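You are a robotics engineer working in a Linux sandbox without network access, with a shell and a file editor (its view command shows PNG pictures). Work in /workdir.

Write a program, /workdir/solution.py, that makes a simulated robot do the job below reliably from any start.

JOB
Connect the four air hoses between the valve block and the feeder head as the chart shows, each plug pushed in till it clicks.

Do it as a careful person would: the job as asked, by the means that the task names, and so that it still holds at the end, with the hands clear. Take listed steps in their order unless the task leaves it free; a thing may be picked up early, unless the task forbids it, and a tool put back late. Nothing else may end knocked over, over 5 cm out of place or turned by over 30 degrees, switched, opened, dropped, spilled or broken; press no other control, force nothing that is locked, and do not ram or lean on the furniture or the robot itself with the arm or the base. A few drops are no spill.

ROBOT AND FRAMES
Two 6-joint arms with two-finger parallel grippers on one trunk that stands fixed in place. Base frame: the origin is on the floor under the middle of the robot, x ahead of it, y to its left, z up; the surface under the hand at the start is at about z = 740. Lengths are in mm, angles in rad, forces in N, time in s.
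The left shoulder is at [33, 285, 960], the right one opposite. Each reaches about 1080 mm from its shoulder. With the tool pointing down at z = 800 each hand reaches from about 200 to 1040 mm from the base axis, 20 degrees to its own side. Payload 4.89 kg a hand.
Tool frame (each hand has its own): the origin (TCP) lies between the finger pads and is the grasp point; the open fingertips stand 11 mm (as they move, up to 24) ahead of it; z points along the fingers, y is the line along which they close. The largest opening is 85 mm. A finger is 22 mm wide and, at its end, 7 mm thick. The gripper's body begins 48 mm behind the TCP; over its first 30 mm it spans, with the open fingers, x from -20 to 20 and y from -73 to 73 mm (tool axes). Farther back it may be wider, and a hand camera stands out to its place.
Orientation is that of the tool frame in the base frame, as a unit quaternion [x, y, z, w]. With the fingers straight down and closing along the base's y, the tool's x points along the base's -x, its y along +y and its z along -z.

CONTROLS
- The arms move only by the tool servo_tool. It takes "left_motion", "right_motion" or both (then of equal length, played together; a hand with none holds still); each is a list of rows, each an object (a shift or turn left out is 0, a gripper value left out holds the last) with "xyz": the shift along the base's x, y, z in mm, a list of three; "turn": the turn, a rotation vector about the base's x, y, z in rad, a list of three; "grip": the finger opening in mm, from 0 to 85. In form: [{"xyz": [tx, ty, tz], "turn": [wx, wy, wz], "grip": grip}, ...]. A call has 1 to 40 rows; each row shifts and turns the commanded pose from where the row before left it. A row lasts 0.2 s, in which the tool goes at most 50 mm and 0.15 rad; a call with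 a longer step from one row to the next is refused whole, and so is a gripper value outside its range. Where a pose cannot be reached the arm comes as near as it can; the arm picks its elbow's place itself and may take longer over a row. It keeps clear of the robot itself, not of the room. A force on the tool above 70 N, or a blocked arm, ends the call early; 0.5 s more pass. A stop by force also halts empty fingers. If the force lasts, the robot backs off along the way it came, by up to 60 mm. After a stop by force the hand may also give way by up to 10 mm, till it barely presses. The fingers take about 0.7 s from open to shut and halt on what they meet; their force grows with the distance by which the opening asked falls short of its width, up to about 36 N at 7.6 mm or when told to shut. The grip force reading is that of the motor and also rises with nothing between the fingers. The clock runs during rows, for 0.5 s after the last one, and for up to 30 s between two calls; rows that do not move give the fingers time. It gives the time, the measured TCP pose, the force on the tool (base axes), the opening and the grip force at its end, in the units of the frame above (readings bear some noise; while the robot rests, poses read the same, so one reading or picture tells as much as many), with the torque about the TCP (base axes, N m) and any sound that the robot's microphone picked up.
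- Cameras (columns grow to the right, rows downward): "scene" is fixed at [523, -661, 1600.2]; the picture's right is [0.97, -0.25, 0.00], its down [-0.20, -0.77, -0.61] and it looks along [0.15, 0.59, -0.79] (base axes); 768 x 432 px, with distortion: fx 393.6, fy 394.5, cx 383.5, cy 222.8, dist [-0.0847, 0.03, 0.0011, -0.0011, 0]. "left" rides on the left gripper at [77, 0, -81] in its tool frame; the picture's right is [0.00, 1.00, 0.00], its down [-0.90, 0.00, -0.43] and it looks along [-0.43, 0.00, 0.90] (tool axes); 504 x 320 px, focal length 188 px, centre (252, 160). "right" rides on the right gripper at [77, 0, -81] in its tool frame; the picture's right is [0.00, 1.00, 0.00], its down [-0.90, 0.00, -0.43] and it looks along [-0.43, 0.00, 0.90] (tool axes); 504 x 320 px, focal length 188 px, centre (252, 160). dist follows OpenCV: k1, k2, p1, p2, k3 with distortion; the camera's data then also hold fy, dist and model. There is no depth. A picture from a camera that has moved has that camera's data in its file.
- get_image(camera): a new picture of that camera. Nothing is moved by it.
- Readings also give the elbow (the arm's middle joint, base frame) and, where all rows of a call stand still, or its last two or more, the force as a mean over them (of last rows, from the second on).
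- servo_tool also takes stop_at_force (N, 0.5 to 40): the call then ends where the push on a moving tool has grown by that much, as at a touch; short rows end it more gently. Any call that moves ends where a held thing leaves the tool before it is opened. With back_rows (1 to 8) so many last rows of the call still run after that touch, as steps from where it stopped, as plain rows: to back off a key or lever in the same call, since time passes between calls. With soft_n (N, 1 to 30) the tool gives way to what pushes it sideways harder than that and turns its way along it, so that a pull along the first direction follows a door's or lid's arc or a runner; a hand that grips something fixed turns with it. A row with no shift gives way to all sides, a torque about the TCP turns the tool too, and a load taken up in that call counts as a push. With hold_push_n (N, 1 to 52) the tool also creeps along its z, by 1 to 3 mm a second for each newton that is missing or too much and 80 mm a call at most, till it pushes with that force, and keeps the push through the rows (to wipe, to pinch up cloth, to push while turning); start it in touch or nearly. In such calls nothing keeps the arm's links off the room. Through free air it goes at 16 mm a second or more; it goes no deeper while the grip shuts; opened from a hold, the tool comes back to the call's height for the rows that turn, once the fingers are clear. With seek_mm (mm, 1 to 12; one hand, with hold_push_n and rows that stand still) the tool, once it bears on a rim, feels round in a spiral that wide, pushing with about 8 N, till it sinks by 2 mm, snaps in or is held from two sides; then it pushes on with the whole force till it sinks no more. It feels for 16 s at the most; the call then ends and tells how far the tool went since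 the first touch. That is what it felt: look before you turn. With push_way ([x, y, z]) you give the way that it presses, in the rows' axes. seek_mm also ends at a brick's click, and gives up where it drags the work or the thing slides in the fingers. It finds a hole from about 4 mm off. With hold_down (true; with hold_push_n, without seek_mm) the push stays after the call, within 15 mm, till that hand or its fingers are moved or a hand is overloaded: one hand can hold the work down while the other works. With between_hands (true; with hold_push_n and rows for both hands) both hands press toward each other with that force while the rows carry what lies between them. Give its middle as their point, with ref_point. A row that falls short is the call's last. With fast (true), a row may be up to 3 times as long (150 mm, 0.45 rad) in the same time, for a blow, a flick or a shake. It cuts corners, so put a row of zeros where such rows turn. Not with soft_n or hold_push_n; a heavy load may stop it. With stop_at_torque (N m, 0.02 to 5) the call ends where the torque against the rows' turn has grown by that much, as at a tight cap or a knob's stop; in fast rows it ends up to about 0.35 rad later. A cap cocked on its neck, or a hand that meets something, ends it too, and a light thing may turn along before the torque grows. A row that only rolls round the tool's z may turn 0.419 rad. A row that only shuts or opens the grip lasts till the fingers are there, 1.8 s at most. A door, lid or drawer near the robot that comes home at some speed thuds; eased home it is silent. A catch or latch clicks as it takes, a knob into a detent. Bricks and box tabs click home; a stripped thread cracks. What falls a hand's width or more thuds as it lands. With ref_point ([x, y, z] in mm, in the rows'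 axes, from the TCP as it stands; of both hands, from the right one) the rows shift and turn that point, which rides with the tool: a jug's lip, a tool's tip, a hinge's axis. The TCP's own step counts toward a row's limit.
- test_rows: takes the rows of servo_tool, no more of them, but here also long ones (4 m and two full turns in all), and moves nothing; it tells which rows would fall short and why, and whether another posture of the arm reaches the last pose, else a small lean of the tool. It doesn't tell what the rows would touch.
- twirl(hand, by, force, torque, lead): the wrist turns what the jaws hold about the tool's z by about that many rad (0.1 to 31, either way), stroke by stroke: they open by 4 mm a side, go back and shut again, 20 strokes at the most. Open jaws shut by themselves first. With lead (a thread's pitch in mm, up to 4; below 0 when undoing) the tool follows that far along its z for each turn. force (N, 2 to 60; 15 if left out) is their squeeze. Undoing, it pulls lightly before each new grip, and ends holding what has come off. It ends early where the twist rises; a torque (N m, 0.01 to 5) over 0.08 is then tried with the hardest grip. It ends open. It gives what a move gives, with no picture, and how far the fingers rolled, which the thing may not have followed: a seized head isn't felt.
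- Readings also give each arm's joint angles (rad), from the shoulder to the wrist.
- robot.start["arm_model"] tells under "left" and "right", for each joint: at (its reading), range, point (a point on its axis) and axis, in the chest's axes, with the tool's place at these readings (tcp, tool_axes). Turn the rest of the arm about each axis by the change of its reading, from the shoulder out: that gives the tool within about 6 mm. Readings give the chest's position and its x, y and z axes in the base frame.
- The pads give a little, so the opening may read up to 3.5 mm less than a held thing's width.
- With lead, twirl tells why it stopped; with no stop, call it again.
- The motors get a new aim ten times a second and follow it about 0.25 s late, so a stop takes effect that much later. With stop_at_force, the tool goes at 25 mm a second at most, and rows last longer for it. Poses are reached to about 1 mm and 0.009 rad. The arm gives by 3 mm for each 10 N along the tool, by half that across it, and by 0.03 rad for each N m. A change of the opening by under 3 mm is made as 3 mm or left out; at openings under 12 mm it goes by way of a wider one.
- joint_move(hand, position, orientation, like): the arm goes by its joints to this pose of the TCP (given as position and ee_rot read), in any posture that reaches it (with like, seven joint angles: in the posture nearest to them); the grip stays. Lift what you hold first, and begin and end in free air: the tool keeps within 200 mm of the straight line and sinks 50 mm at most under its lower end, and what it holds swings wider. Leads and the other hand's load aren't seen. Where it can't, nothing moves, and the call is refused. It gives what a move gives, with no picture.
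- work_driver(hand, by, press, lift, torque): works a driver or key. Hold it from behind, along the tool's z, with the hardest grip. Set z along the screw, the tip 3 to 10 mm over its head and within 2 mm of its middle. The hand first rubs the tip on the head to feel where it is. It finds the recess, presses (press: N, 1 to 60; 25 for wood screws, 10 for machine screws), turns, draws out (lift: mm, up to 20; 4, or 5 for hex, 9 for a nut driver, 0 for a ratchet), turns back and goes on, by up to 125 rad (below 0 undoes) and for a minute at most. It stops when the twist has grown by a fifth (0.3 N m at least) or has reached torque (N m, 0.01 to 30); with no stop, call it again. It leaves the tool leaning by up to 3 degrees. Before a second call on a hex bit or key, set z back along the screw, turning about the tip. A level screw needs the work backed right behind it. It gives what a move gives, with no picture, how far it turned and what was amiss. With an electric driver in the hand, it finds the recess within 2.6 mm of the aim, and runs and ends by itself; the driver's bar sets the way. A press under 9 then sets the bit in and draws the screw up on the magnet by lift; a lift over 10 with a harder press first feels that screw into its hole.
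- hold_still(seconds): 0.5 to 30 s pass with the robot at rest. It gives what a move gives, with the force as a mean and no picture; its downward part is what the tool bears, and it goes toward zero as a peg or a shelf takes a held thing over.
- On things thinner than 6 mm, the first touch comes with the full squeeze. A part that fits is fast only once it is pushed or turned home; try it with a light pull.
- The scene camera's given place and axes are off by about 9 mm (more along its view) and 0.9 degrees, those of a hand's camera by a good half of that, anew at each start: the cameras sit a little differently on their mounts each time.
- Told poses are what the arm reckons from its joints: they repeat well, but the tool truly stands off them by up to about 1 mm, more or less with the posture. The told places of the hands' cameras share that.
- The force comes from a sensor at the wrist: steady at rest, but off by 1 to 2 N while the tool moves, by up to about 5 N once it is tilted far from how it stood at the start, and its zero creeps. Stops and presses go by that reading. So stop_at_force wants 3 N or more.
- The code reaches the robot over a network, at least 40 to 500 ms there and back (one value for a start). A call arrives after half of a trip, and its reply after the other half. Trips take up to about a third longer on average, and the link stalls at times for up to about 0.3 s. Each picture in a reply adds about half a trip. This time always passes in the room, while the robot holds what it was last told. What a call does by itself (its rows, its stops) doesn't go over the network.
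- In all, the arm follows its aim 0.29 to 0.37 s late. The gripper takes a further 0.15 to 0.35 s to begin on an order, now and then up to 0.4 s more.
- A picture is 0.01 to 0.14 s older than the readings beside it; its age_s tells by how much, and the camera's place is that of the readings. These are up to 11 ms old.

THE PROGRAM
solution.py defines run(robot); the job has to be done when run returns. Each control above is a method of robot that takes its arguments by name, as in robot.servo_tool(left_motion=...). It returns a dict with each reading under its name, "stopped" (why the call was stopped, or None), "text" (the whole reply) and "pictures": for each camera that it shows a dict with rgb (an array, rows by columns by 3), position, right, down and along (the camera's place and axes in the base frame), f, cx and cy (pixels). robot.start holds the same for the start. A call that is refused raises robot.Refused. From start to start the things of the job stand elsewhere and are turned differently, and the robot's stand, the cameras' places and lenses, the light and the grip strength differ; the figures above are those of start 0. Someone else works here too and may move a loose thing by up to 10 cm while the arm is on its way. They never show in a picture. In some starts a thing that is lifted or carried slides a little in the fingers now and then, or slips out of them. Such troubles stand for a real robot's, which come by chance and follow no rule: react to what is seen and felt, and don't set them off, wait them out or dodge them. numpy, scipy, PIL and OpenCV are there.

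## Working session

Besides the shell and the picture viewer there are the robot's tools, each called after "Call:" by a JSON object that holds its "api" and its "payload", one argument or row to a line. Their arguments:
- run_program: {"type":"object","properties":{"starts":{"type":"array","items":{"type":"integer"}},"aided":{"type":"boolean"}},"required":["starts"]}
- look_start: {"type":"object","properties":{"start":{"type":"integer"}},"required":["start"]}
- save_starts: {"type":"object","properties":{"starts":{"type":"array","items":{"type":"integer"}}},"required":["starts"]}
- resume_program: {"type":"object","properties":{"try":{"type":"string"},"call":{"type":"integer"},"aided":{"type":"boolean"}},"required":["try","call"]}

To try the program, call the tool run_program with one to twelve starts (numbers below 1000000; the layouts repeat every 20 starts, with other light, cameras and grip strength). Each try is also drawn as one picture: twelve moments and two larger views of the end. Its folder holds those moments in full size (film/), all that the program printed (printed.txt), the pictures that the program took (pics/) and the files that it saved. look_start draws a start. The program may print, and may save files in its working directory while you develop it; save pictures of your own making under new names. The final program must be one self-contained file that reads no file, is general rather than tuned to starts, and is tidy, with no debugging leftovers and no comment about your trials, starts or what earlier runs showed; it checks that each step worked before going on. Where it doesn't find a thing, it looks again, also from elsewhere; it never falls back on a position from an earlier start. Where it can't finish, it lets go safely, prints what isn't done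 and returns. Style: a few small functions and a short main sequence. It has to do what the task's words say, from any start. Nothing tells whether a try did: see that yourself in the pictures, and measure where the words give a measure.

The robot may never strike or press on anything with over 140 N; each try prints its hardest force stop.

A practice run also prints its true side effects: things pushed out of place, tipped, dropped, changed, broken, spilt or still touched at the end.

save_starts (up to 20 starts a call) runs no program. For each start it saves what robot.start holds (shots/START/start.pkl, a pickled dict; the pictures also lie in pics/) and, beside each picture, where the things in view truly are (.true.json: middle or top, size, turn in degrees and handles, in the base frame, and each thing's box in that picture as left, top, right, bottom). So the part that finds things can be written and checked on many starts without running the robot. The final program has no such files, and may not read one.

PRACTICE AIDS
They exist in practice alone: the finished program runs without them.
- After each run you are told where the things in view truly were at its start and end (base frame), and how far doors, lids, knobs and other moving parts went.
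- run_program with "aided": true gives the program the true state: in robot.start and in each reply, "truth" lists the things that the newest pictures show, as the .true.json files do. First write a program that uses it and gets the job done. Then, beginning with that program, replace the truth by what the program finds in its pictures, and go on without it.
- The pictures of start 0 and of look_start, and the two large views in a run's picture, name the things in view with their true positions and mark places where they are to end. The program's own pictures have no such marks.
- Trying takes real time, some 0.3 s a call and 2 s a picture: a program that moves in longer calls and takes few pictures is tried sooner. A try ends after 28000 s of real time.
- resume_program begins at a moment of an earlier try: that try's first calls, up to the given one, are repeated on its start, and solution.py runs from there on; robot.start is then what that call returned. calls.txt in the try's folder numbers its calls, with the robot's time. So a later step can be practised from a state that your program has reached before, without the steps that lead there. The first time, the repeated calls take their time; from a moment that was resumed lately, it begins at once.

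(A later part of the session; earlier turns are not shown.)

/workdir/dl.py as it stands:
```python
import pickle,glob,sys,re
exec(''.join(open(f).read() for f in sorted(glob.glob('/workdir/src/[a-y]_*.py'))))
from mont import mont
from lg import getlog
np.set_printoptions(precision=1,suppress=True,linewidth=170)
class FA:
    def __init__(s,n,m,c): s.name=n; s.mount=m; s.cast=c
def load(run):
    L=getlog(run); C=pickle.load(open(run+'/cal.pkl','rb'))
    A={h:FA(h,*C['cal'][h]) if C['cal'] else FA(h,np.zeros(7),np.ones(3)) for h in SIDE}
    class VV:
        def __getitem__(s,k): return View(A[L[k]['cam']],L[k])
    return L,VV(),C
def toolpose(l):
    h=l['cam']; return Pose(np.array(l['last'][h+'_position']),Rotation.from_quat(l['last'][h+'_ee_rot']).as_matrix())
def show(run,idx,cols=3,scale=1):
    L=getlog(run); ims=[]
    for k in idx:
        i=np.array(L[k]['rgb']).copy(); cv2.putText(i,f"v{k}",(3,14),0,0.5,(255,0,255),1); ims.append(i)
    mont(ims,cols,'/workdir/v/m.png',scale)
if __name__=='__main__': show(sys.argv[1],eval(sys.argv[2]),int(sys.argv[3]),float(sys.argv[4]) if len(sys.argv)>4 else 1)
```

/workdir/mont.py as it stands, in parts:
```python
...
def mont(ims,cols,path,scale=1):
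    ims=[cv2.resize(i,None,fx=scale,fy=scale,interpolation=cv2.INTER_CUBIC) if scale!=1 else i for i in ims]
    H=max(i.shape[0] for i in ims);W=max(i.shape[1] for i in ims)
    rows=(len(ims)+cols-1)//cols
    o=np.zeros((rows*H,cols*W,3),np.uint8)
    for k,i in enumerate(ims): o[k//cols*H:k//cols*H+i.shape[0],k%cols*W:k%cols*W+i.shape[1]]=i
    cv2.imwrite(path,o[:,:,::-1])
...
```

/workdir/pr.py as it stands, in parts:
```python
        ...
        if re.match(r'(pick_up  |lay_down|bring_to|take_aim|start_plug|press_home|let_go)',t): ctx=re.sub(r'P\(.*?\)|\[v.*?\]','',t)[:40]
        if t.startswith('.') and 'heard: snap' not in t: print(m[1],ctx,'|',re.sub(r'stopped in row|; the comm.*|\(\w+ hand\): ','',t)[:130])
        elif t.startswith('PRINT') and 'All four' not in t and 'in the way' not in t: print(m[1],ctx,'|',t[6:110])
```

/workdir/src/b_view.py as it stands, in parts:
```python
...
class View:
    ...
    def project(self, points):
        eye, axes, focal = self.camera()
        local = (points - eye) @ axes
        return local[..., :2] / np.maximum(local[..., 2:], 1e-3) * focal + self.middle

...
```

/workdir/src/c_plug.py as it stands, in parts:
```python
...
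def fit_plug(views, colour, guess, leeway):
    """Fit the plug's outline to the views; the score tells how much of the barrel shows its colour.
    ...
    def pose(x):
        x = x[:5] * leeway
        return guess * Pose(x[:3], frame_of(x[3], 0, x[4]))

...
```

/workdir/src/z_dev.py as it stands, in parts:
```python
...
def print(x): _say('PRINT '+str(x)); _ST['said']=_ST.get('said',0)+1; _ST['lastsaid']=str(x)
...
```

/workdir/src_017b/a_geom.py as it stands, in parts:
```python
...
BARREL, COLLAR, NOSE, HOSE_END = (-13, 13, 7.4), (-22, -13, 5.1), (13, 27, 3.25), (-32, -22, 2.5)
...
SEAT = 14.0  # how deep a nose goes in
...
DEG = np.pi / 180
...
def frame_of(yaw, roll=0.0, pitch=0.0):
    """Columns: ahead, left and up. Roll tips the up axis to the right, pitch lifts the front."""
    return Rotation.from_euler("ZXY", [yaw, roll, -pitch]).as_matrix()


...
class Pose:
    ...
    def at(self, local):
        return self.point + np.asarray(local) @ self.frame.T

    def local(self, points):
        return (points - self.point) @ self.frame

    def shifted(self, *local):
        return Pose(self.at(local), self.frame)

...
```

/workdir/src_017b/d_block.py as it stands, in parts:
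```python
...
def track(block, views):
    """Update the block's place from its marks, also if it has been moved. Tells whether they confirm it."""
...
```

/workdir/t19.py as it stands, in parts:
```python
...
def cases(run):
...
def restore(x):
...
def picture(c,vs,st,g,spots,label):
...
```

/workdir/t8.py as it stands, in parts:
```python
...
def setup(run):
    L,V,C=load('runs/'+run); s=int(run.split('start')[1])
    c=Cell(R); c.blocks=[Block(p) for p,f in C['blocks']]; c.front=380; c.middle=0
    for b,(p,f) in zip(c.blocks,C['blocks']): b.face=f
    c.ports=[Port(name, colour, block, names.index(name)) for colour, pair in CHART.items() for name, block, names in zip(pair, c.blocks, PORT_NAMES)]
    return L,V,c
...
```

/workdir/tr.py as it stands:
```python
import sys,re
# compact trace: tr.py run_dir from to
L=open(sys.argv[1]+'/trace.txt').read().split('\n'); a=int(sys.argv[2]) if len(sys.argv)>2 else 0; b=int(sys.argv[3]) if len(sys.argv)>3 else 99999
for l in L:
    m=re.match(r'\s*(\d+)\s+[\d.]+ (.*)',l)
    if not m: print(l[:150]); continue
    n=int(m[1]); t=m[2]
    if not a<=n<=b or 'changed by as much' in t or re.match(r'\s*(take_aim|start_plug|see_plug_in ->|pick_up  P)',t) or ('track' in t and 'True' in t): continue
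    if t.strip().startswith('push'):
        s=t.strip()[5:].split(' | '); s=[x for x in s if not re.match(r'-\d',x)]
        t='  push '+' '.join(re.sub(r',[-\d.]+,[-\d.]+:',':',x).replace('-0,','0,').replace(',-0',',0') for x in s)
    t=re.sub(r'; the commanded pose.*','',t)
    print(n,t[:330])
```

View /workdir/v/m.png

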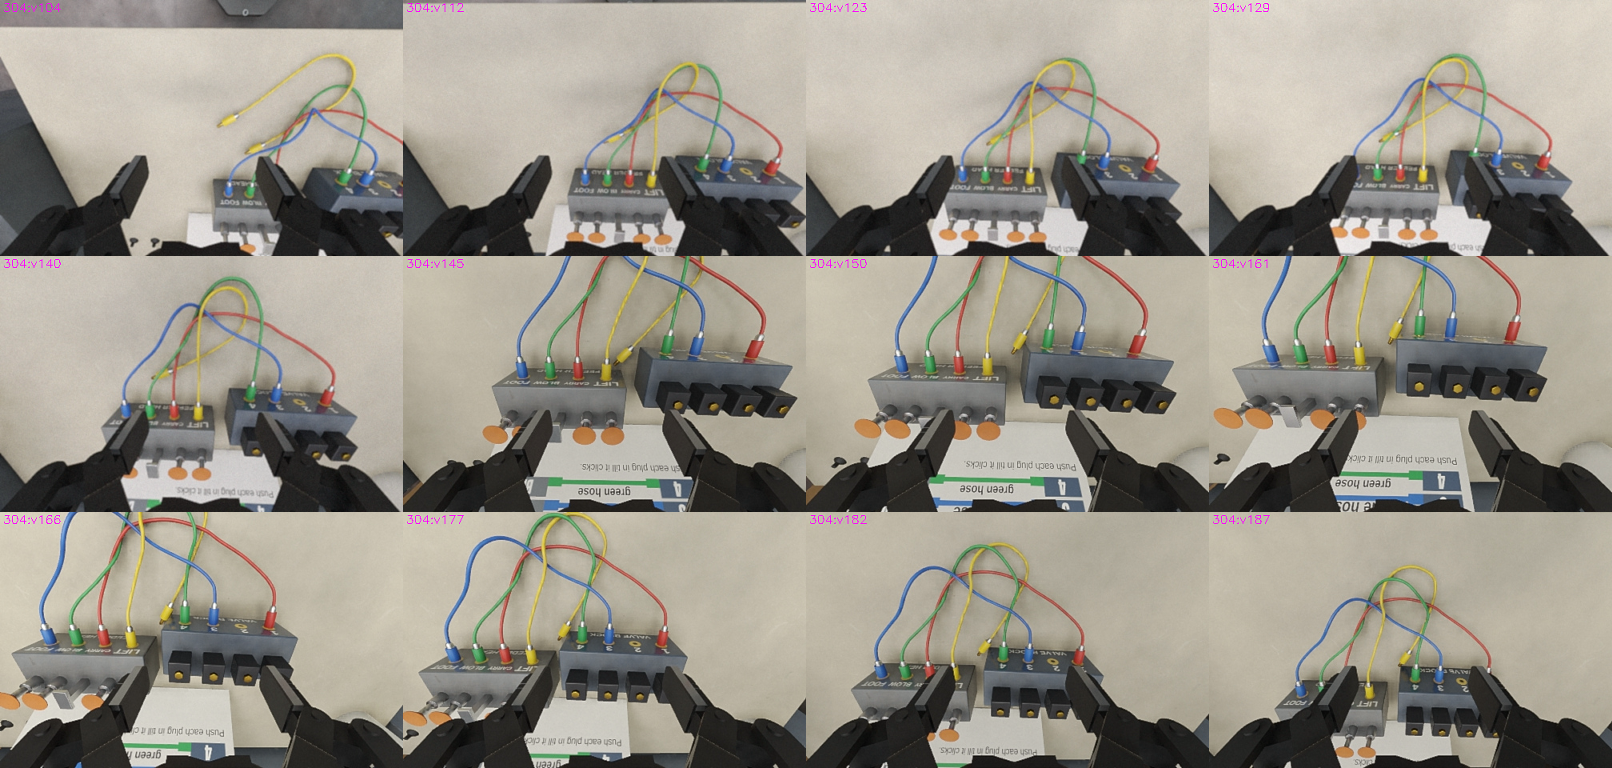

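```bash
cd /workdir && python3 tr.py runs/020_start304 121 492| grep -v "inspect\|pick_up ->\|let_go\|touch_down\|way_in\|!! \|push\|track\|PRINT stopped" | sed 's/moved.*//; s/stopped in//' | cut -c1-110 | grep -v "fit \[v[0-9]* v[0-9]* v[0-9]* v" | head -60
```

```text
121 connect  green
127  fit [v29 v30] P(508.2,-96.3,745.5 y95.3 p3.1 s0.79) 
127  fit [v29 v30] P(607.6,-87.2,745.8 y95.1 p0.7 s0.72) 
133  fit [v31 v32 v33] P(508.0,-96.3,747.0 y95.5 p0.8 s0.73) 
133  pick_up   green@4
133   plan G(right [96.0, 0.0, 15.0] o24.0 True w85.2) at [-3.0, -0.0, 0.0] dyaw 0 hose8
141  bring_to  right green@4
142     . right [509.0, -103.5, 851.2] F[-0.4, 0.2, -0.5] w0.0  row 5 (right hand): the held thing left the to
143  PRINT green hose:  row 5 (right hand): the held thing left the tool
166  fit [v41 v42] P(508.0,-87.7,747.7 y94.1 p2.5 s0.70) 
166  fit [v41 v42] P(606.7,-87.2,748.7 y95.6 p0.7 s0.67) 
172  fit [v43 v44 v45] P(508.0,-87.6,746.4 y95.4 p2.9 s0.73) 
172  pick_up   green@4
172   plan G(right [95.0, 0.0, 15.0] o24.0 True w85.2) at [-3.0, -0.0, 1.0] dyaw 0 hose8
180  bring_to  right green@4
183   fit [v47] P(609.8,89.1,887.9 y-2.1 p-1.4 s0.78) 
212  fit [v49 v50] P(669.4,-16.2,747.0 y23.7 p2.2 s0.77) 
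218  fit [v51 v52 v53] P(669.4,-16.3,747.0 y23.7 p2.2 s0.78) 
218  pick_up   green@BLOW
218   plan G(right [-4.0, 0.0, -0.0] o23.5 False w84.8) at [-53.0, 2.0, -0.0] dyaw -27 hose7
225  lay_down  right green arr
226   free_spot -> P(557.6,23.6,757.2 y23.7 p2.4 s0.00)
227     . right [510.5, 3.3, 775.1] F[2.7, 0.5, -0.4] w4.0  row 6 (right hand): GUARD
233     . right [530.7, -4.0, 866.3] F[4.8, -0.1, -2.7] w25.6  row 1 (right hand): GUARD
241  fit [v54 v55] P(583.5,-13.8,747.9 y-6.7 p-1.4 s0.78) 
247  fit [v56 v57 v58] P(584.2,-13.7,746.4 y-6.7 p-0.2 s0.76) 
247  pick_up   green@BLOW
247   plan G(right [-17.0, 0.0, 15.0] o27.0 True w84.8) at [-2.0, 0.0, 1.0] dyaw -10 hose6
255  lay_down  right green arr
256   free_spot -> P(559.6,10.1,757.2 y-6.6 p-1.7 s0.00)
267  fit [v60 v61] P(561.5,7.6,748.6 y-2.7 p-1.3 s0.80) 
274  fit [v62 v63 v64] P(561.5,8.1,747.4 y-2.6 p-1.5 s0.78) 
274  pick_up   green@BLOW
274   plan G(right [-3.0, 0.0, 15.0] o24.0 True w85.2) at [-3.0, -0.0, -0.0] dyaw 0 hose7
282  bring_to  right green@BLOW
285   fit [v66] P(650.5,-96.8,887.6 y-2.9 p-4.7 s0.70) 
309 connect  blue
315  fit [v68 v69] P(543.7,408.5,748.4 y-17.8 p0.5 s0.76) 
315  fit [v68 v69] P(514.1,314.0,748.4 y-17.7 p0.8 s0.73) 
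321  fit [v70 v71 v72] P(514.0,313.9,747.3 y-17.8 p0.2 s0.70) 
321  pick_up   blue@3
321   plan G(left [-18.0, 0.0, 15.0] o24.0 True w85.2) at [-3.0, 0.0, 0.0] dyaw 0 hose7
329  bring_to  left blue@3
330     . left [505.9, 315.5, 803.9] F[1.3, 0.0, -0.8] w0.0  row 3 (left hand): the held thing left the tool
331  PRINT blue hose:  row 3 (left hand): the held thing left the tool
353  fit [v80 v81] P(543.4,408.3,748.6 y-17.6 p0.1 s0.73) 
353  fit [v80 v81] P(513.3,310.6,748.4 y-18.7 p-0.2 s0.71) 
359  fit [v82 v83 v84] P(513.8,310.6,747.3 y-18.8 p0.6 s0.70) 
359  pick_up   blue@3
359   plan G(left [-39.0, 0.0, 15.0] o30.0 True w85.2) at [-2.0, 1.0, 0.0] dyaw -20 hose7
367  bring_to  left blue@3
370   fit [v86] P(613.7,134.1,887.9 y-2.5 p0.1 s0.80) 
399  fit [v88 v89] P(559.6,399.1,749.4 y54.7 p1.0 s0.80) 
405  fit [v90 v91 v92] P(560.3,399.9,749.1 y54.8 p1.8 s0.73) 
405  pick_up   blue@FOOT
405   plan G(left [55.0, 0.0, 15.0] o24.0 True w84.8) at [-2.0, 0.0, -2.0] dyaw 0 hose8
413  bring_to  left blue@FOOT
416   fit [v94] P(650.2,-142.6,887.9 y-1.3 p0.3 s0.80) 
440  press_home  blue@FOOT
447    fit [v96 v97] P(674.8,-165.3,787.8 y-2.0 p-0.0 s0.81) 
```

View /workdir/runs/020_start304/film.png

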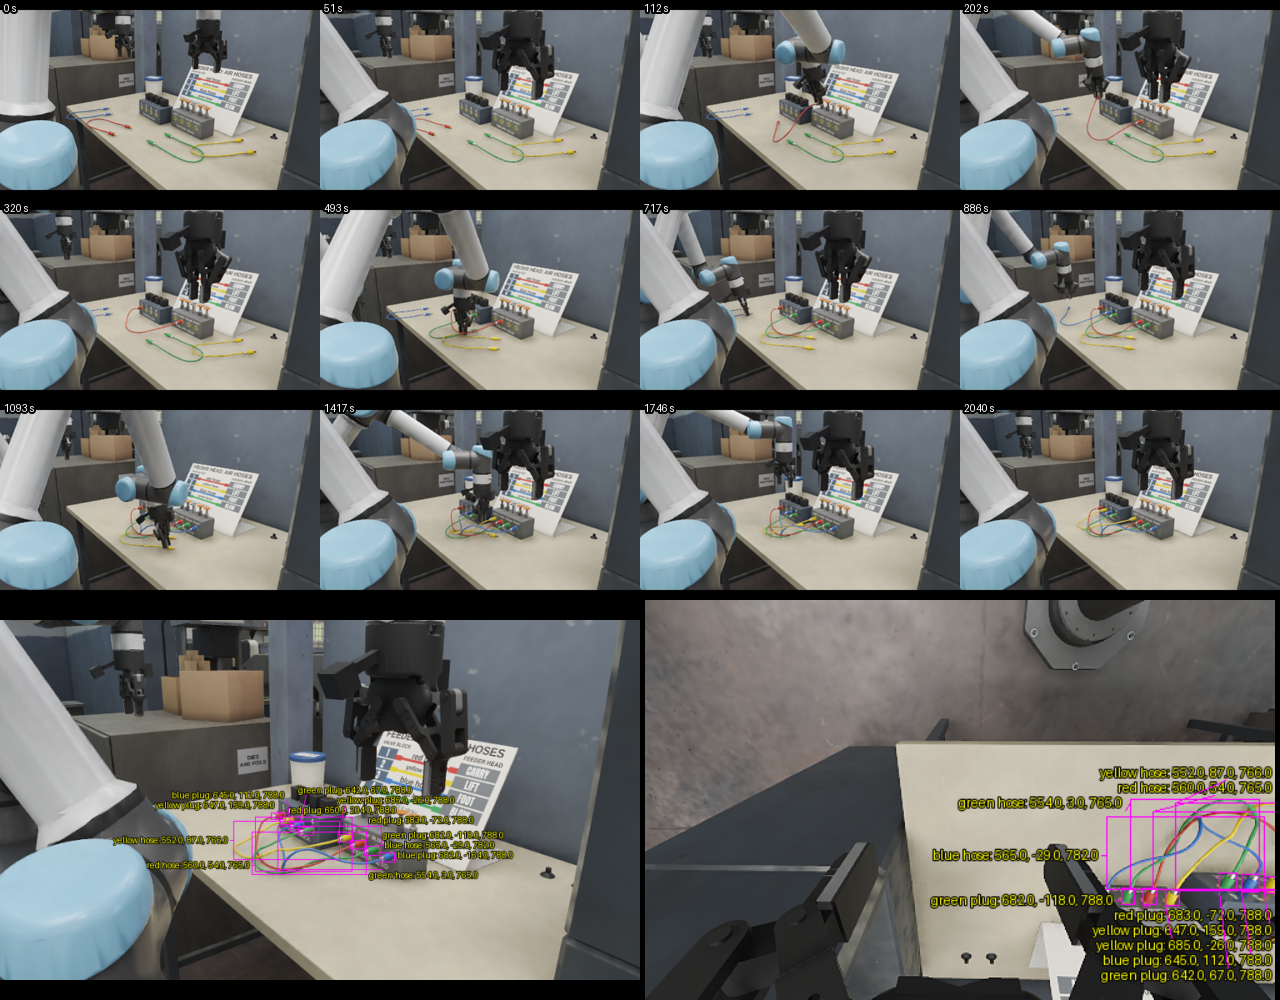

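```bash
cd /workdir && cat > t22.py <<'E'
import glob,re,numpy as np
for d in sorted(glob.glob('runs/016_start*')+glob.glob('runs/017_start*')+glob.glob('runs/020_start*'),key=lambda d:int(d.split('start')[1])%20):
    T=open(d+'/trace.txt').read()
    B=np.array(re.findall(r'B\(([-\d.]+),([-\d.]+),[-\d.]+ y([-\d.]+)\)',T[T.index('survey ['):])[:2],float)
    c=np.mean([b[:2]-120*np.array([np.cos(np.radians(b[2])),np.sin(np.radians(b[2]))]) for b in B],0)
    line=d[5:]
    for part in T.split('connect  ')[1:5]:
        head=part.split('pick_up')[0]
        P=np.array(re.findall(r'fit \[v\d+ v\d+\] P\(([-\d.]+),([-\d.]+),74',head),float)
        line+=f"  {part.split()[0][0]}:{np.linalg.norm(P-c,axis=1).min():4.0f}/{part.count(' plan G'):<2d}" if len(P) else '  ?'
    print(line)
E
python3 t22.py
```

```text
017_start200  r:  79/2   g:  90/3   b: 304/2   y: 334/2 
017_start201  r:  31/3   g: 176/4   b: 384/2   y: 435/13
020_start301  r:  31/3   g: 176/2   b: 384/2   y: 434/2 
017_start202  r:  74/2   g:  67/2   b: 386/2   y: 293/2 
016_start103  r:  83/2   g: 131/3   b: 396/2   y: 202/2 
020_start303  r:  83/2   g: 131/3   b: 395/2   y: 195/2 
016_start104  r:  91/3   g: 122/3   b: 295/2   y: 228/3 
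020_start304  r:  90/2   g: 122/5   b: 294/3   y: 136/13
017_start205  r:  80/2   g: 118/3   b: 389/2   y: 352/2 
017_start206  r:  63/3   g: 173/2   b: 229/3   y: 379/2 
016_start107  r:  25/3   g: 226/2   b: 277/2   y: 373/2 
020_start307  r:  26/3   g: 226/2   b: 277/2   y: 373/2 
016_start108  r:  64/2   g: 154/4   b: 341/2   y: 227/8 
017_start208  r:  64/2   g: 155/3   b: 341/2   y:  80/6 
020_start308  r:  64/4   g: 154/3   b: 341/2   y: 221/4 
017_start209  r:  42/2   g:  53/9   b: 364/2   y: 423/2 
020_start309  r:  42/2   g:  52/5   b: 365/2   y: 423/2 
017_start210  r: 128/3   g:  94/3   b: 411/2   y: 277/3 
020_start310  r: 106/3   g: 117/3   b: 393/2   y: 296/3 
016_start111  r:  88/2   g: 193/2   b: 225/2   y: 368/2 
020_start311  r:  88/2   g: 194/2   b: 217/2   y: 368/2 
016_start112  r:  71/2   g: 149/2   b: 409/2   y: 302/3 
020_start312  r:  71/2   g: 149/2   b: 409/2   y: 302/2 
016_start113  r:  60/2   g:  54/2   b: 256/2   y: 315/2 
020_start313  r:  60/2   g:  54/2   b: 256/2   y: 315/2 
016_start114  r:  79/2   g:  91/2   b: 218/2   y: 358/2 
017_start214  r:  80/3   g:  91/2   b: 238/3   y: 358/2 
016_start115  r:  65/2   g: 154/2   b: 301/2   y: 334/3 
020_start315  r:  65/2   g: 154/2   b: 301/2   y: 334/2 
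016_start116  r:  43/3   g: 140/3   b: 344/2   y: 313/2 
020_start316  r:  44/4   g: 139/2   b: 344/2   y: 313/2 
016_start117  r:  47/4   g:  50/7   b: 301/2   y: 324/2 
017_start217  r:  48/4   g:  44/5   b: 301/2   y: 323/2 
017_start218  r:  47/3   g:  24/2   b: 350/2   y: 288/3 
016_start119  r:  85/3   g:  92/2   b: 327/2   y: 237/2 
017_start219  r:  85/2   g:  92/2   b: 327/2   y: 238/3 
```

```bash
cd /workdir && cp -r src src_020 && cat > t23.py <<'E'
from t8 import *
import glob
for d in sorted(glob.glob(f'runs/{sys.argv[1]}_start*')):
    if '210' in d or '119' in d: continue
    L,V,c=setup(d[5:]); line=d[5:]
    for b,vs in zip(c.blocks,(V[-6:-3],V[-3:])):
        b.plugged={0,1,2,3}; ok=track(b,vs)
        for port in c.ports:
            if port.block is b:
                p=fit_plug(vs,port.colour,port.pose.shifted(SEAT-2-NOSE[1],0,0),np.array([5,1,1,0.04,0.04]))
                line+=f" {port.colour[0]}{port.pose.local(p.point)[0]+NOSE[1]:.1f}/{p.score:.1f}"
        line+='' if ok else ' LOST'
    print(line,flush=True)
E
(python3 t23.py 020 > /tmp/a.txt 2>&1 &  (python3 t23.py 016; python3 t23.py 017) > /tmp/b.txt 2>&1; wait); cat /tmp/a.txt /tmp/b.txt
```

```text
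Traceback (most recent call last):
  File "/workdir/t23.py", line 6, in <module>
    for b,vs in zip(c.blocks,(V[-6:-3],V[-3:])):
                              ~^^^^^^^
  File "/workdir/dl.py", line 12, in __getitem__
    def __getitem__(s,k): return View(A[L[k]['cam']],L[k])
                                        ~~~~^^^^^^^
TypeError: list indices must be integers or slices, not str
Traceback (most recent call last):
  File "/workdir/t23.py", line 6, in <module>
    for b,vs in zip(c.blocks,(V[-6:-3],V[-3:])):
                              ~^^^^^^^
  File "/workdir/dl.py", line 12, in __getitem__
    def __getitem__(s,k): return View(A[L[k]['cam']],L[k])
                                        ~~~~^^^^^^^
TypeError: list indices must be integers or slices, not str
Traceback (most recent call last):
  File "/workdir/t23.py", line 6, in <module>
    for b,vs in zip(c.blocks,(V[-6:-3],V[-3:])):
                              ~^^^^^^^
  File "/workdir/dl.py", line 12, in __getitem__
    def __getitem__(s,k): return View(A[L[k]['cam']],L[k])
                                        ~~~~^^^^^^^
TypeError: list indices must be integers or slices, not str
```

```bash
cd /workdir && sed -i 's/(V\[-6:-3\],V\[-3:\])/([V[k] for k in (-6,-5,-4)],[V[k] for k in (-3,-2,-1)])/' t23.py; (python3 t23.py 020 > /tmp/a.txt 2>&1 &  (python3 t23.py 016; python3 t23.py 017) > /tmp/b.txt 2>&1; wait); cat /tmp/a.txt /tmp/b.txt
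```

```text
020_start301 r12.5/0.8 g12.1/0.8 b13.2/0.8 y13.2/0.8 r12.3/0.8 g12.1/0.8 b12.5/0.8 y13.3/0.8
020_start303 r13.0/0.8 g12.9/0.8 b11.7/0.8 y13.5/0.8 r12.9/0.8 g11.2/0.8 b12.0/0.8 y13.7/0.8
020_start304 r11.9/0.8 g11.3/0.8 b11.9/0.8 y12.3/0.8 r11.7/0.8 g11.3/0.8 b13.0/0.8 y13.7/0.8
020_start307 r12.9/0.8 g11.4/0.8 b12.2/0.8 y13.9/0.8 r12.9/0.8 g12.5/0.8 b12.9/0.8 y13.4/0.8
020_start308 r12.5/0.8 g11.8/0.8 b12.9/0.8 y12.4/0.8 r12.0/0.8 g12.2/0.8 b13.0/0.8 y13.6/0.8
020_start309 r12.5/0.8 g12.1/0.8 b12.9/0.8 y14.6/0.8 r13.1/0.8 g12.6/0.8 b12.8/0.8 y13.9/0.8
020_start310 r12.3/0.8 g12.5/0.8 b11.0/0.8 y12.2/0.8 r13.0/0.8 g12.6/0.8 b12.8/0.8 y13.4/0.8
020_start311 r12.7/0.8 g11.8/0.8 b11.7/0.8 y12.9/0.8 r12.8/0.8 g11.8/0.8 b12.9/0.8 y13.9/0.8
020_start312 r13.3/0.8 g11.8/0.8 b12.6/0.8 y13.0/0.8 r12.4/0.8 g12.2/0.8 b12.9/0.8 y12.7/0.8
020_start313 r12.5/0.8 g12.4/0.8 b12.0/0.8 y13.4/0.8 r11.6/0.8 g11.6/0.8 b12.0/0.8 y12.6/0.8
020_start315 r12.1/0.8 g12.3/0.8 b12.9/0.8 y12.5/0.8 r12.3/0.8 g11.5/0.8 b12.2/0.8 y13.5/0.8
020_start316 r12.6/0.8 g12.7/0.8 b12.2/0.8 y12.6/0.8 r12.9/0.8 g11.8/0.8 b12.7/0.8 y14.0/0.8
016_start103 r11.9/0.8 g11.9/0.8 b12.5/0.8 y12.6/0.8 r11.5/0.8 g11.8/0.8 b11.8/0.8 y12.5/0.8
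016_start104 r13.0/0.8 g13.1/0.8 b12.7/0.8 y14.0/0.8 r11.9/0.8 g12.6/0.8 b12.8/0.8 y12.8/0.8
016_start107 r12.5/0.8 g12.2/0.8 b13.3/0.8 y13.8/0.8 r13.0/0.8 g11.4/0.8 b12.0/0.8 y13.6/0.8
016_start108 r13.0/0.8 g12.5/0.8 b11.3/0.8 y13.2/0.8 r11.8/0.8 g11.6/0.8 b12.4/0.8 y13.3/0.8
016_start111 r12.2/0.8 g11.4/0.8 b12.6/0.8 y13.4/0.8 r11.3/0.8 g12.3/0.8 b12.0/0.8 y12.8/0.8
016_start112 r13.2/0.8 g12.3/0.8 b12.4/0.8 y13.1/0.8 r12.9/0.8 g12.6/0.8 b12.4/0.8 y12.8/0.8
016_start113 r12.1/0.8 g11.8/0.8 b12.2/0.8 y13.7/0.8 r12.7/0.8 g12.1/0.8 b12.3/0.8 y12.5/0.8
016_start114 r12.2/0.8 g12.5/0.8 b11.9/0.8 y13.9/0.8 r13.1/0.8 g12.0/0.8 b12.6/0.8 y13.9/0.8
016_start115 r12.5/0.8 g12.7/0.8 b13.1/0.8 y13.6/0.8 r12.9/0.8 g12.1/0.8 b12.3/0.8 y14.2/0.8
016_start116 r13.2/0.8 g12.7/0.8 b12.0/0.8 y12.6/0.8 r12.4/0.8 g11.8/0.8 b11.5/0.8 y12.5/0.8
016_start117 r12.3/0.8 g11.1/0.8 b11.8/0.8 y13.1/0.8 r11.2/0.8 g9.9/0.8 b12.1/0.8 y11.5/0.8
017_start200 r12.4/0.8 g11.4/0.8 b12.5/0.8 y12.7/0.8 r12.5/0.8 g12.9/0.8 b13.4/0.8 y13.3/0.8
017_start201 r13.4/0.8 g12.9/0.8 b11.7/0.8 y13.3/0.8 r12.5/0.8 g11.3/0.8 b12.0/0.8 y13.6/0.8
017_start202 r12.0/0.8 g12.3/0.8 b12.2/0.8 y13.1/0.8 r11.7/0.8 g12.0/0.8 b11.9/0.8 y13.6/0.8
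017_start205 r12.1/0.8 g11.5/0.8 b12.0/0.8 y13.5/0.8 r12.6/0.8 g12.6/0.8 b12.8/0.8 y13.1/0.8
017_start206 r12.7/0.8 g11.7/0.8 b11.4/0.8 y13.1/0.8 r11.8/0.8 g11.0/0.8 b10.9/0.8 y12.5/0.8
017_start208 r13.3/0.8 g12.4/0.8 b12.6/0.8 y13.1/0.8 r12.2/0.8 g11.4/0.8 b11.6/0.8 y13.6/0.8
017_start209 r12.1/0.8 g12.6/0.8 b12.1/0.8 y12.9/0.8 r12.4/0.8 g11.3/0.8 b11.9/0.8 y13.6/0.8
017_start214 r13.1/0.8 g13.0/0.8 b13.0/0.8 y13.8/0.8 r11.7/0.8 g11.6/0.8 b12.5/0.8 y13.8/0.8
017_start217 r12.4/0.8 g11.7/0.8 b12.3/0.8 y13.6/0.8 r12.7/0.8 g11.5/0.8 b13.0/0.8 y13.4/0.8
017_start218 r13.1/0.8 g12.6/0.8 b12.1/0.8 y13.2/0.8 r12.6/0.8 g11.9/0.8 b12.4/0.8 y13.4/0.8
017_start219 r11.9/0.8 g12.1/0.8 b11.8/0.8 y13.2/0.8 r11.7/0.8 g11.8/0.8 b11.8/0.8 y12.5/0.8
```

```bash
cd /workdir && cat > t24.py <<'E'
import glob,re,numpy as np
out=[]
for d in sorted(glob.glob('runs/016_start*')+glob.glob('runs/017_start*')+glob.glob('runs/020_start*')):
    if '210' in d or '119' in d: continue
    T=open(d+'/trace.txt').read()
    for part in T.split(' press_home  ')[1:]:
        b=re.search(r'track B\(([-\d.]+),([-\d.]+),[-\d.]+ y([-\d.]+)\)',part); p=re.search(r'fit \[v\d+ v\d+\] P\(([-\d.]+),([-\d.]+)',part)
        b=np.array(b.groups(),float); p=np.array(p.groups(),float)
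        out.append((round((p-b[:2])@[np.cos(np.radians(b[2])),np.sin(np.radians(b[2]))]+27,1),part[0]))
print(' '.join(f'{c}{x}' for x,c in sorted(out)))
E
python3 t24.py
```

```text
b8.0 b8.3 g8.5 g8.5 g8.7 r8.7 b8.8 g8.8 r8.8 r8.9 r8.9 b9.0 b9.0 b9.0 b9.0 r9.0 b9.1 g9.1 g9.1 b9.2 g9.2 g9.2 g9.2 g9.2 r9.2 b9.3 b9.3 g9.3 r9.3 b9.4 b9.4 b9.4 g9.4 g9.4 r9.4 y9.4 b9.5 b9.5 r9.5 r9.5 y9.5 b9.6 r9.6 r9.6 r9.6 r9.6 b9.7 b9.7 g9.7 r9.7 y9.8 b9.9 y10.1 y10.2 y10.2 y10.2 y10.2 y10.3 y10.4 y10.4 y10.5 y10.5 y10.5 y10.5 y10.6 y10.6 y10.7 y10.7 y10.8 b10.9 y10.9 y11.0 y12.3
```

```bash
cd /workdir && grep -h "held thing left" runs/01[3-7]_start*/trace.txt runs/020_start*/trace.txt | grep -v "PRINT\|!!" | sed 's/.*\. \(left\|right\)/\1/; s/F\[.*\] w/w/; s/(.*//' | tr '\n' ';'; echo; grep -c "no loose" runs/01[3-7]_start*/trace.txt runs/020_start*/trace.txt | grep -v ":0"; grep -c "no longer" runs/01[3-7]_start*/trace.txt runs/020_start*/trace.txt | grep -v ":0"
```

```text
left [584.5, 422.8, 791.2] w0.0 stopped in row 2 ;right [548.0, 81.4, 779.9] w0.0 stopped in row 4 ;left [669.0, 308.6, 779.5] w0.0 stopped in row 2 ;right [631.5, -142.7, 781.2] w0.0 stopped in row 1 ;right [603.3, -18.3, 820.9] w0.0 stopped in row 3 ;left [582.5, 130.6, 777.1] w0.0 stopped in row 2 ;left [918.8, -1.5, 779.8] w0.0 stopped in row 2 ;right [926.8, -27.5, 779.3] w0.0 stopped in row 2 ;left [668.3, 307.0, 792.2] w0.0 stopped in row 2 ;right [415.0, 84.5, 831.6] w0.0 stopped in row 4 ;right [687.3, -302.8, 805.4] w0.0 stopped in row 3 ;right [659.1, -267.2, 803.1] w0.0 stopped in row 2 ;right [632.4, -136.9, 797.6] w0.0 stopped in row 2 ;right [509.0, -103.5, 851.2] w0.0 stopped in row 5 ;left [505.9, 315.5, 803.9] w0.0 stopped in row 3 ;left [526.4, 168.3, 851.5] w0.0 heard: thud stopped in row 5 ;left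 [639.8, 156.9, 868.6] w0.0 stopped in row 6 ;
runs/015_start108/trace.txt:2
runs/015_start114/trace.txt:44
runs/013_start1/trace.txt:1
runs/014_start17/trace.txt:30
runs/015_start103/trace.txt:5
runs/015_start104/trace.txt:4
runs/015_start107/trace.txt:4
runs/015_start112/trace.txt:7
runs/015_start113/trace.txt:5
runs/015_start114/trace.txt:6
runs/015_start115/trace.txt:6
runs/015_start117/trace.txt:8
runs/015_start119/trace.txt:2
runs/017_start208/trace.txt:1
```

```bash
cd /workdir && cat > t25.py <<'E'
from t19 import *
ims=[]
T=open('runs/020_start304/trace.txt').read()
for x in cases('020_start304'):
    if x[0][1][0] not in (112,129,150,166): continue
    c,vs,st,port=restore(x); m=re.search(r'fit \[v%d v\d+ v\d+\].*\n.*\n.*plan G\(\w+ \[([-\d.]+).* o([\d.]+).* at \[([-\d.]+), ([-\d.]+), ([-\d.]+)\]'%x[0][1][0],T); yaw,o,*at=map(float,m.groups())
    f=Pose(st.plug.at(at)*[1,1,0]+[0,0,742],frame_of(yaw*DEG)); print(x[0][1],[int(h.point[2]) for h in st.hose])
    for v in vs:
        im=cv2.resize(np.array(v.picture['rgb']),None,fx=4,fy=4,interpolation=cv2.INTER_CUBIC); px=lambda p:(4*v.project(p)+1.5).astype(int)
        for q in st.hose: cv2.circle(im,tuple(px(q.point).tolist()),2,(255,0,255),-1)
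        for s in(1,-1): cv2.polylines(im,[px(f.at([[-11,s*o/2,0],[11,s*o/2,0],[11,s*(o/2+7),0],[-11,s*(o/2+7),0]]))],True,(0,0,0),1)
        u,w=px(f.point); ims.append(np.pad(im,((130,130),(130,130),(0,0)))[w:w+260,u:u+260].copy())
mont(ims,6,'v/m.png',1)
E
python3 t25.py
```

```text
(112, 113, 114) [747, 748, 747, 748, 748, 747, 746, 747]
(129, 130, 131) [747, 747, 747, 749, 747, 746, 746, 746]
(150, 151, 152) [749, 749, 749, 749, 748, 749, 750, 746]
(166, 167, 168) [749, 748, 748, 749, 748, 750, 746, 747]
```

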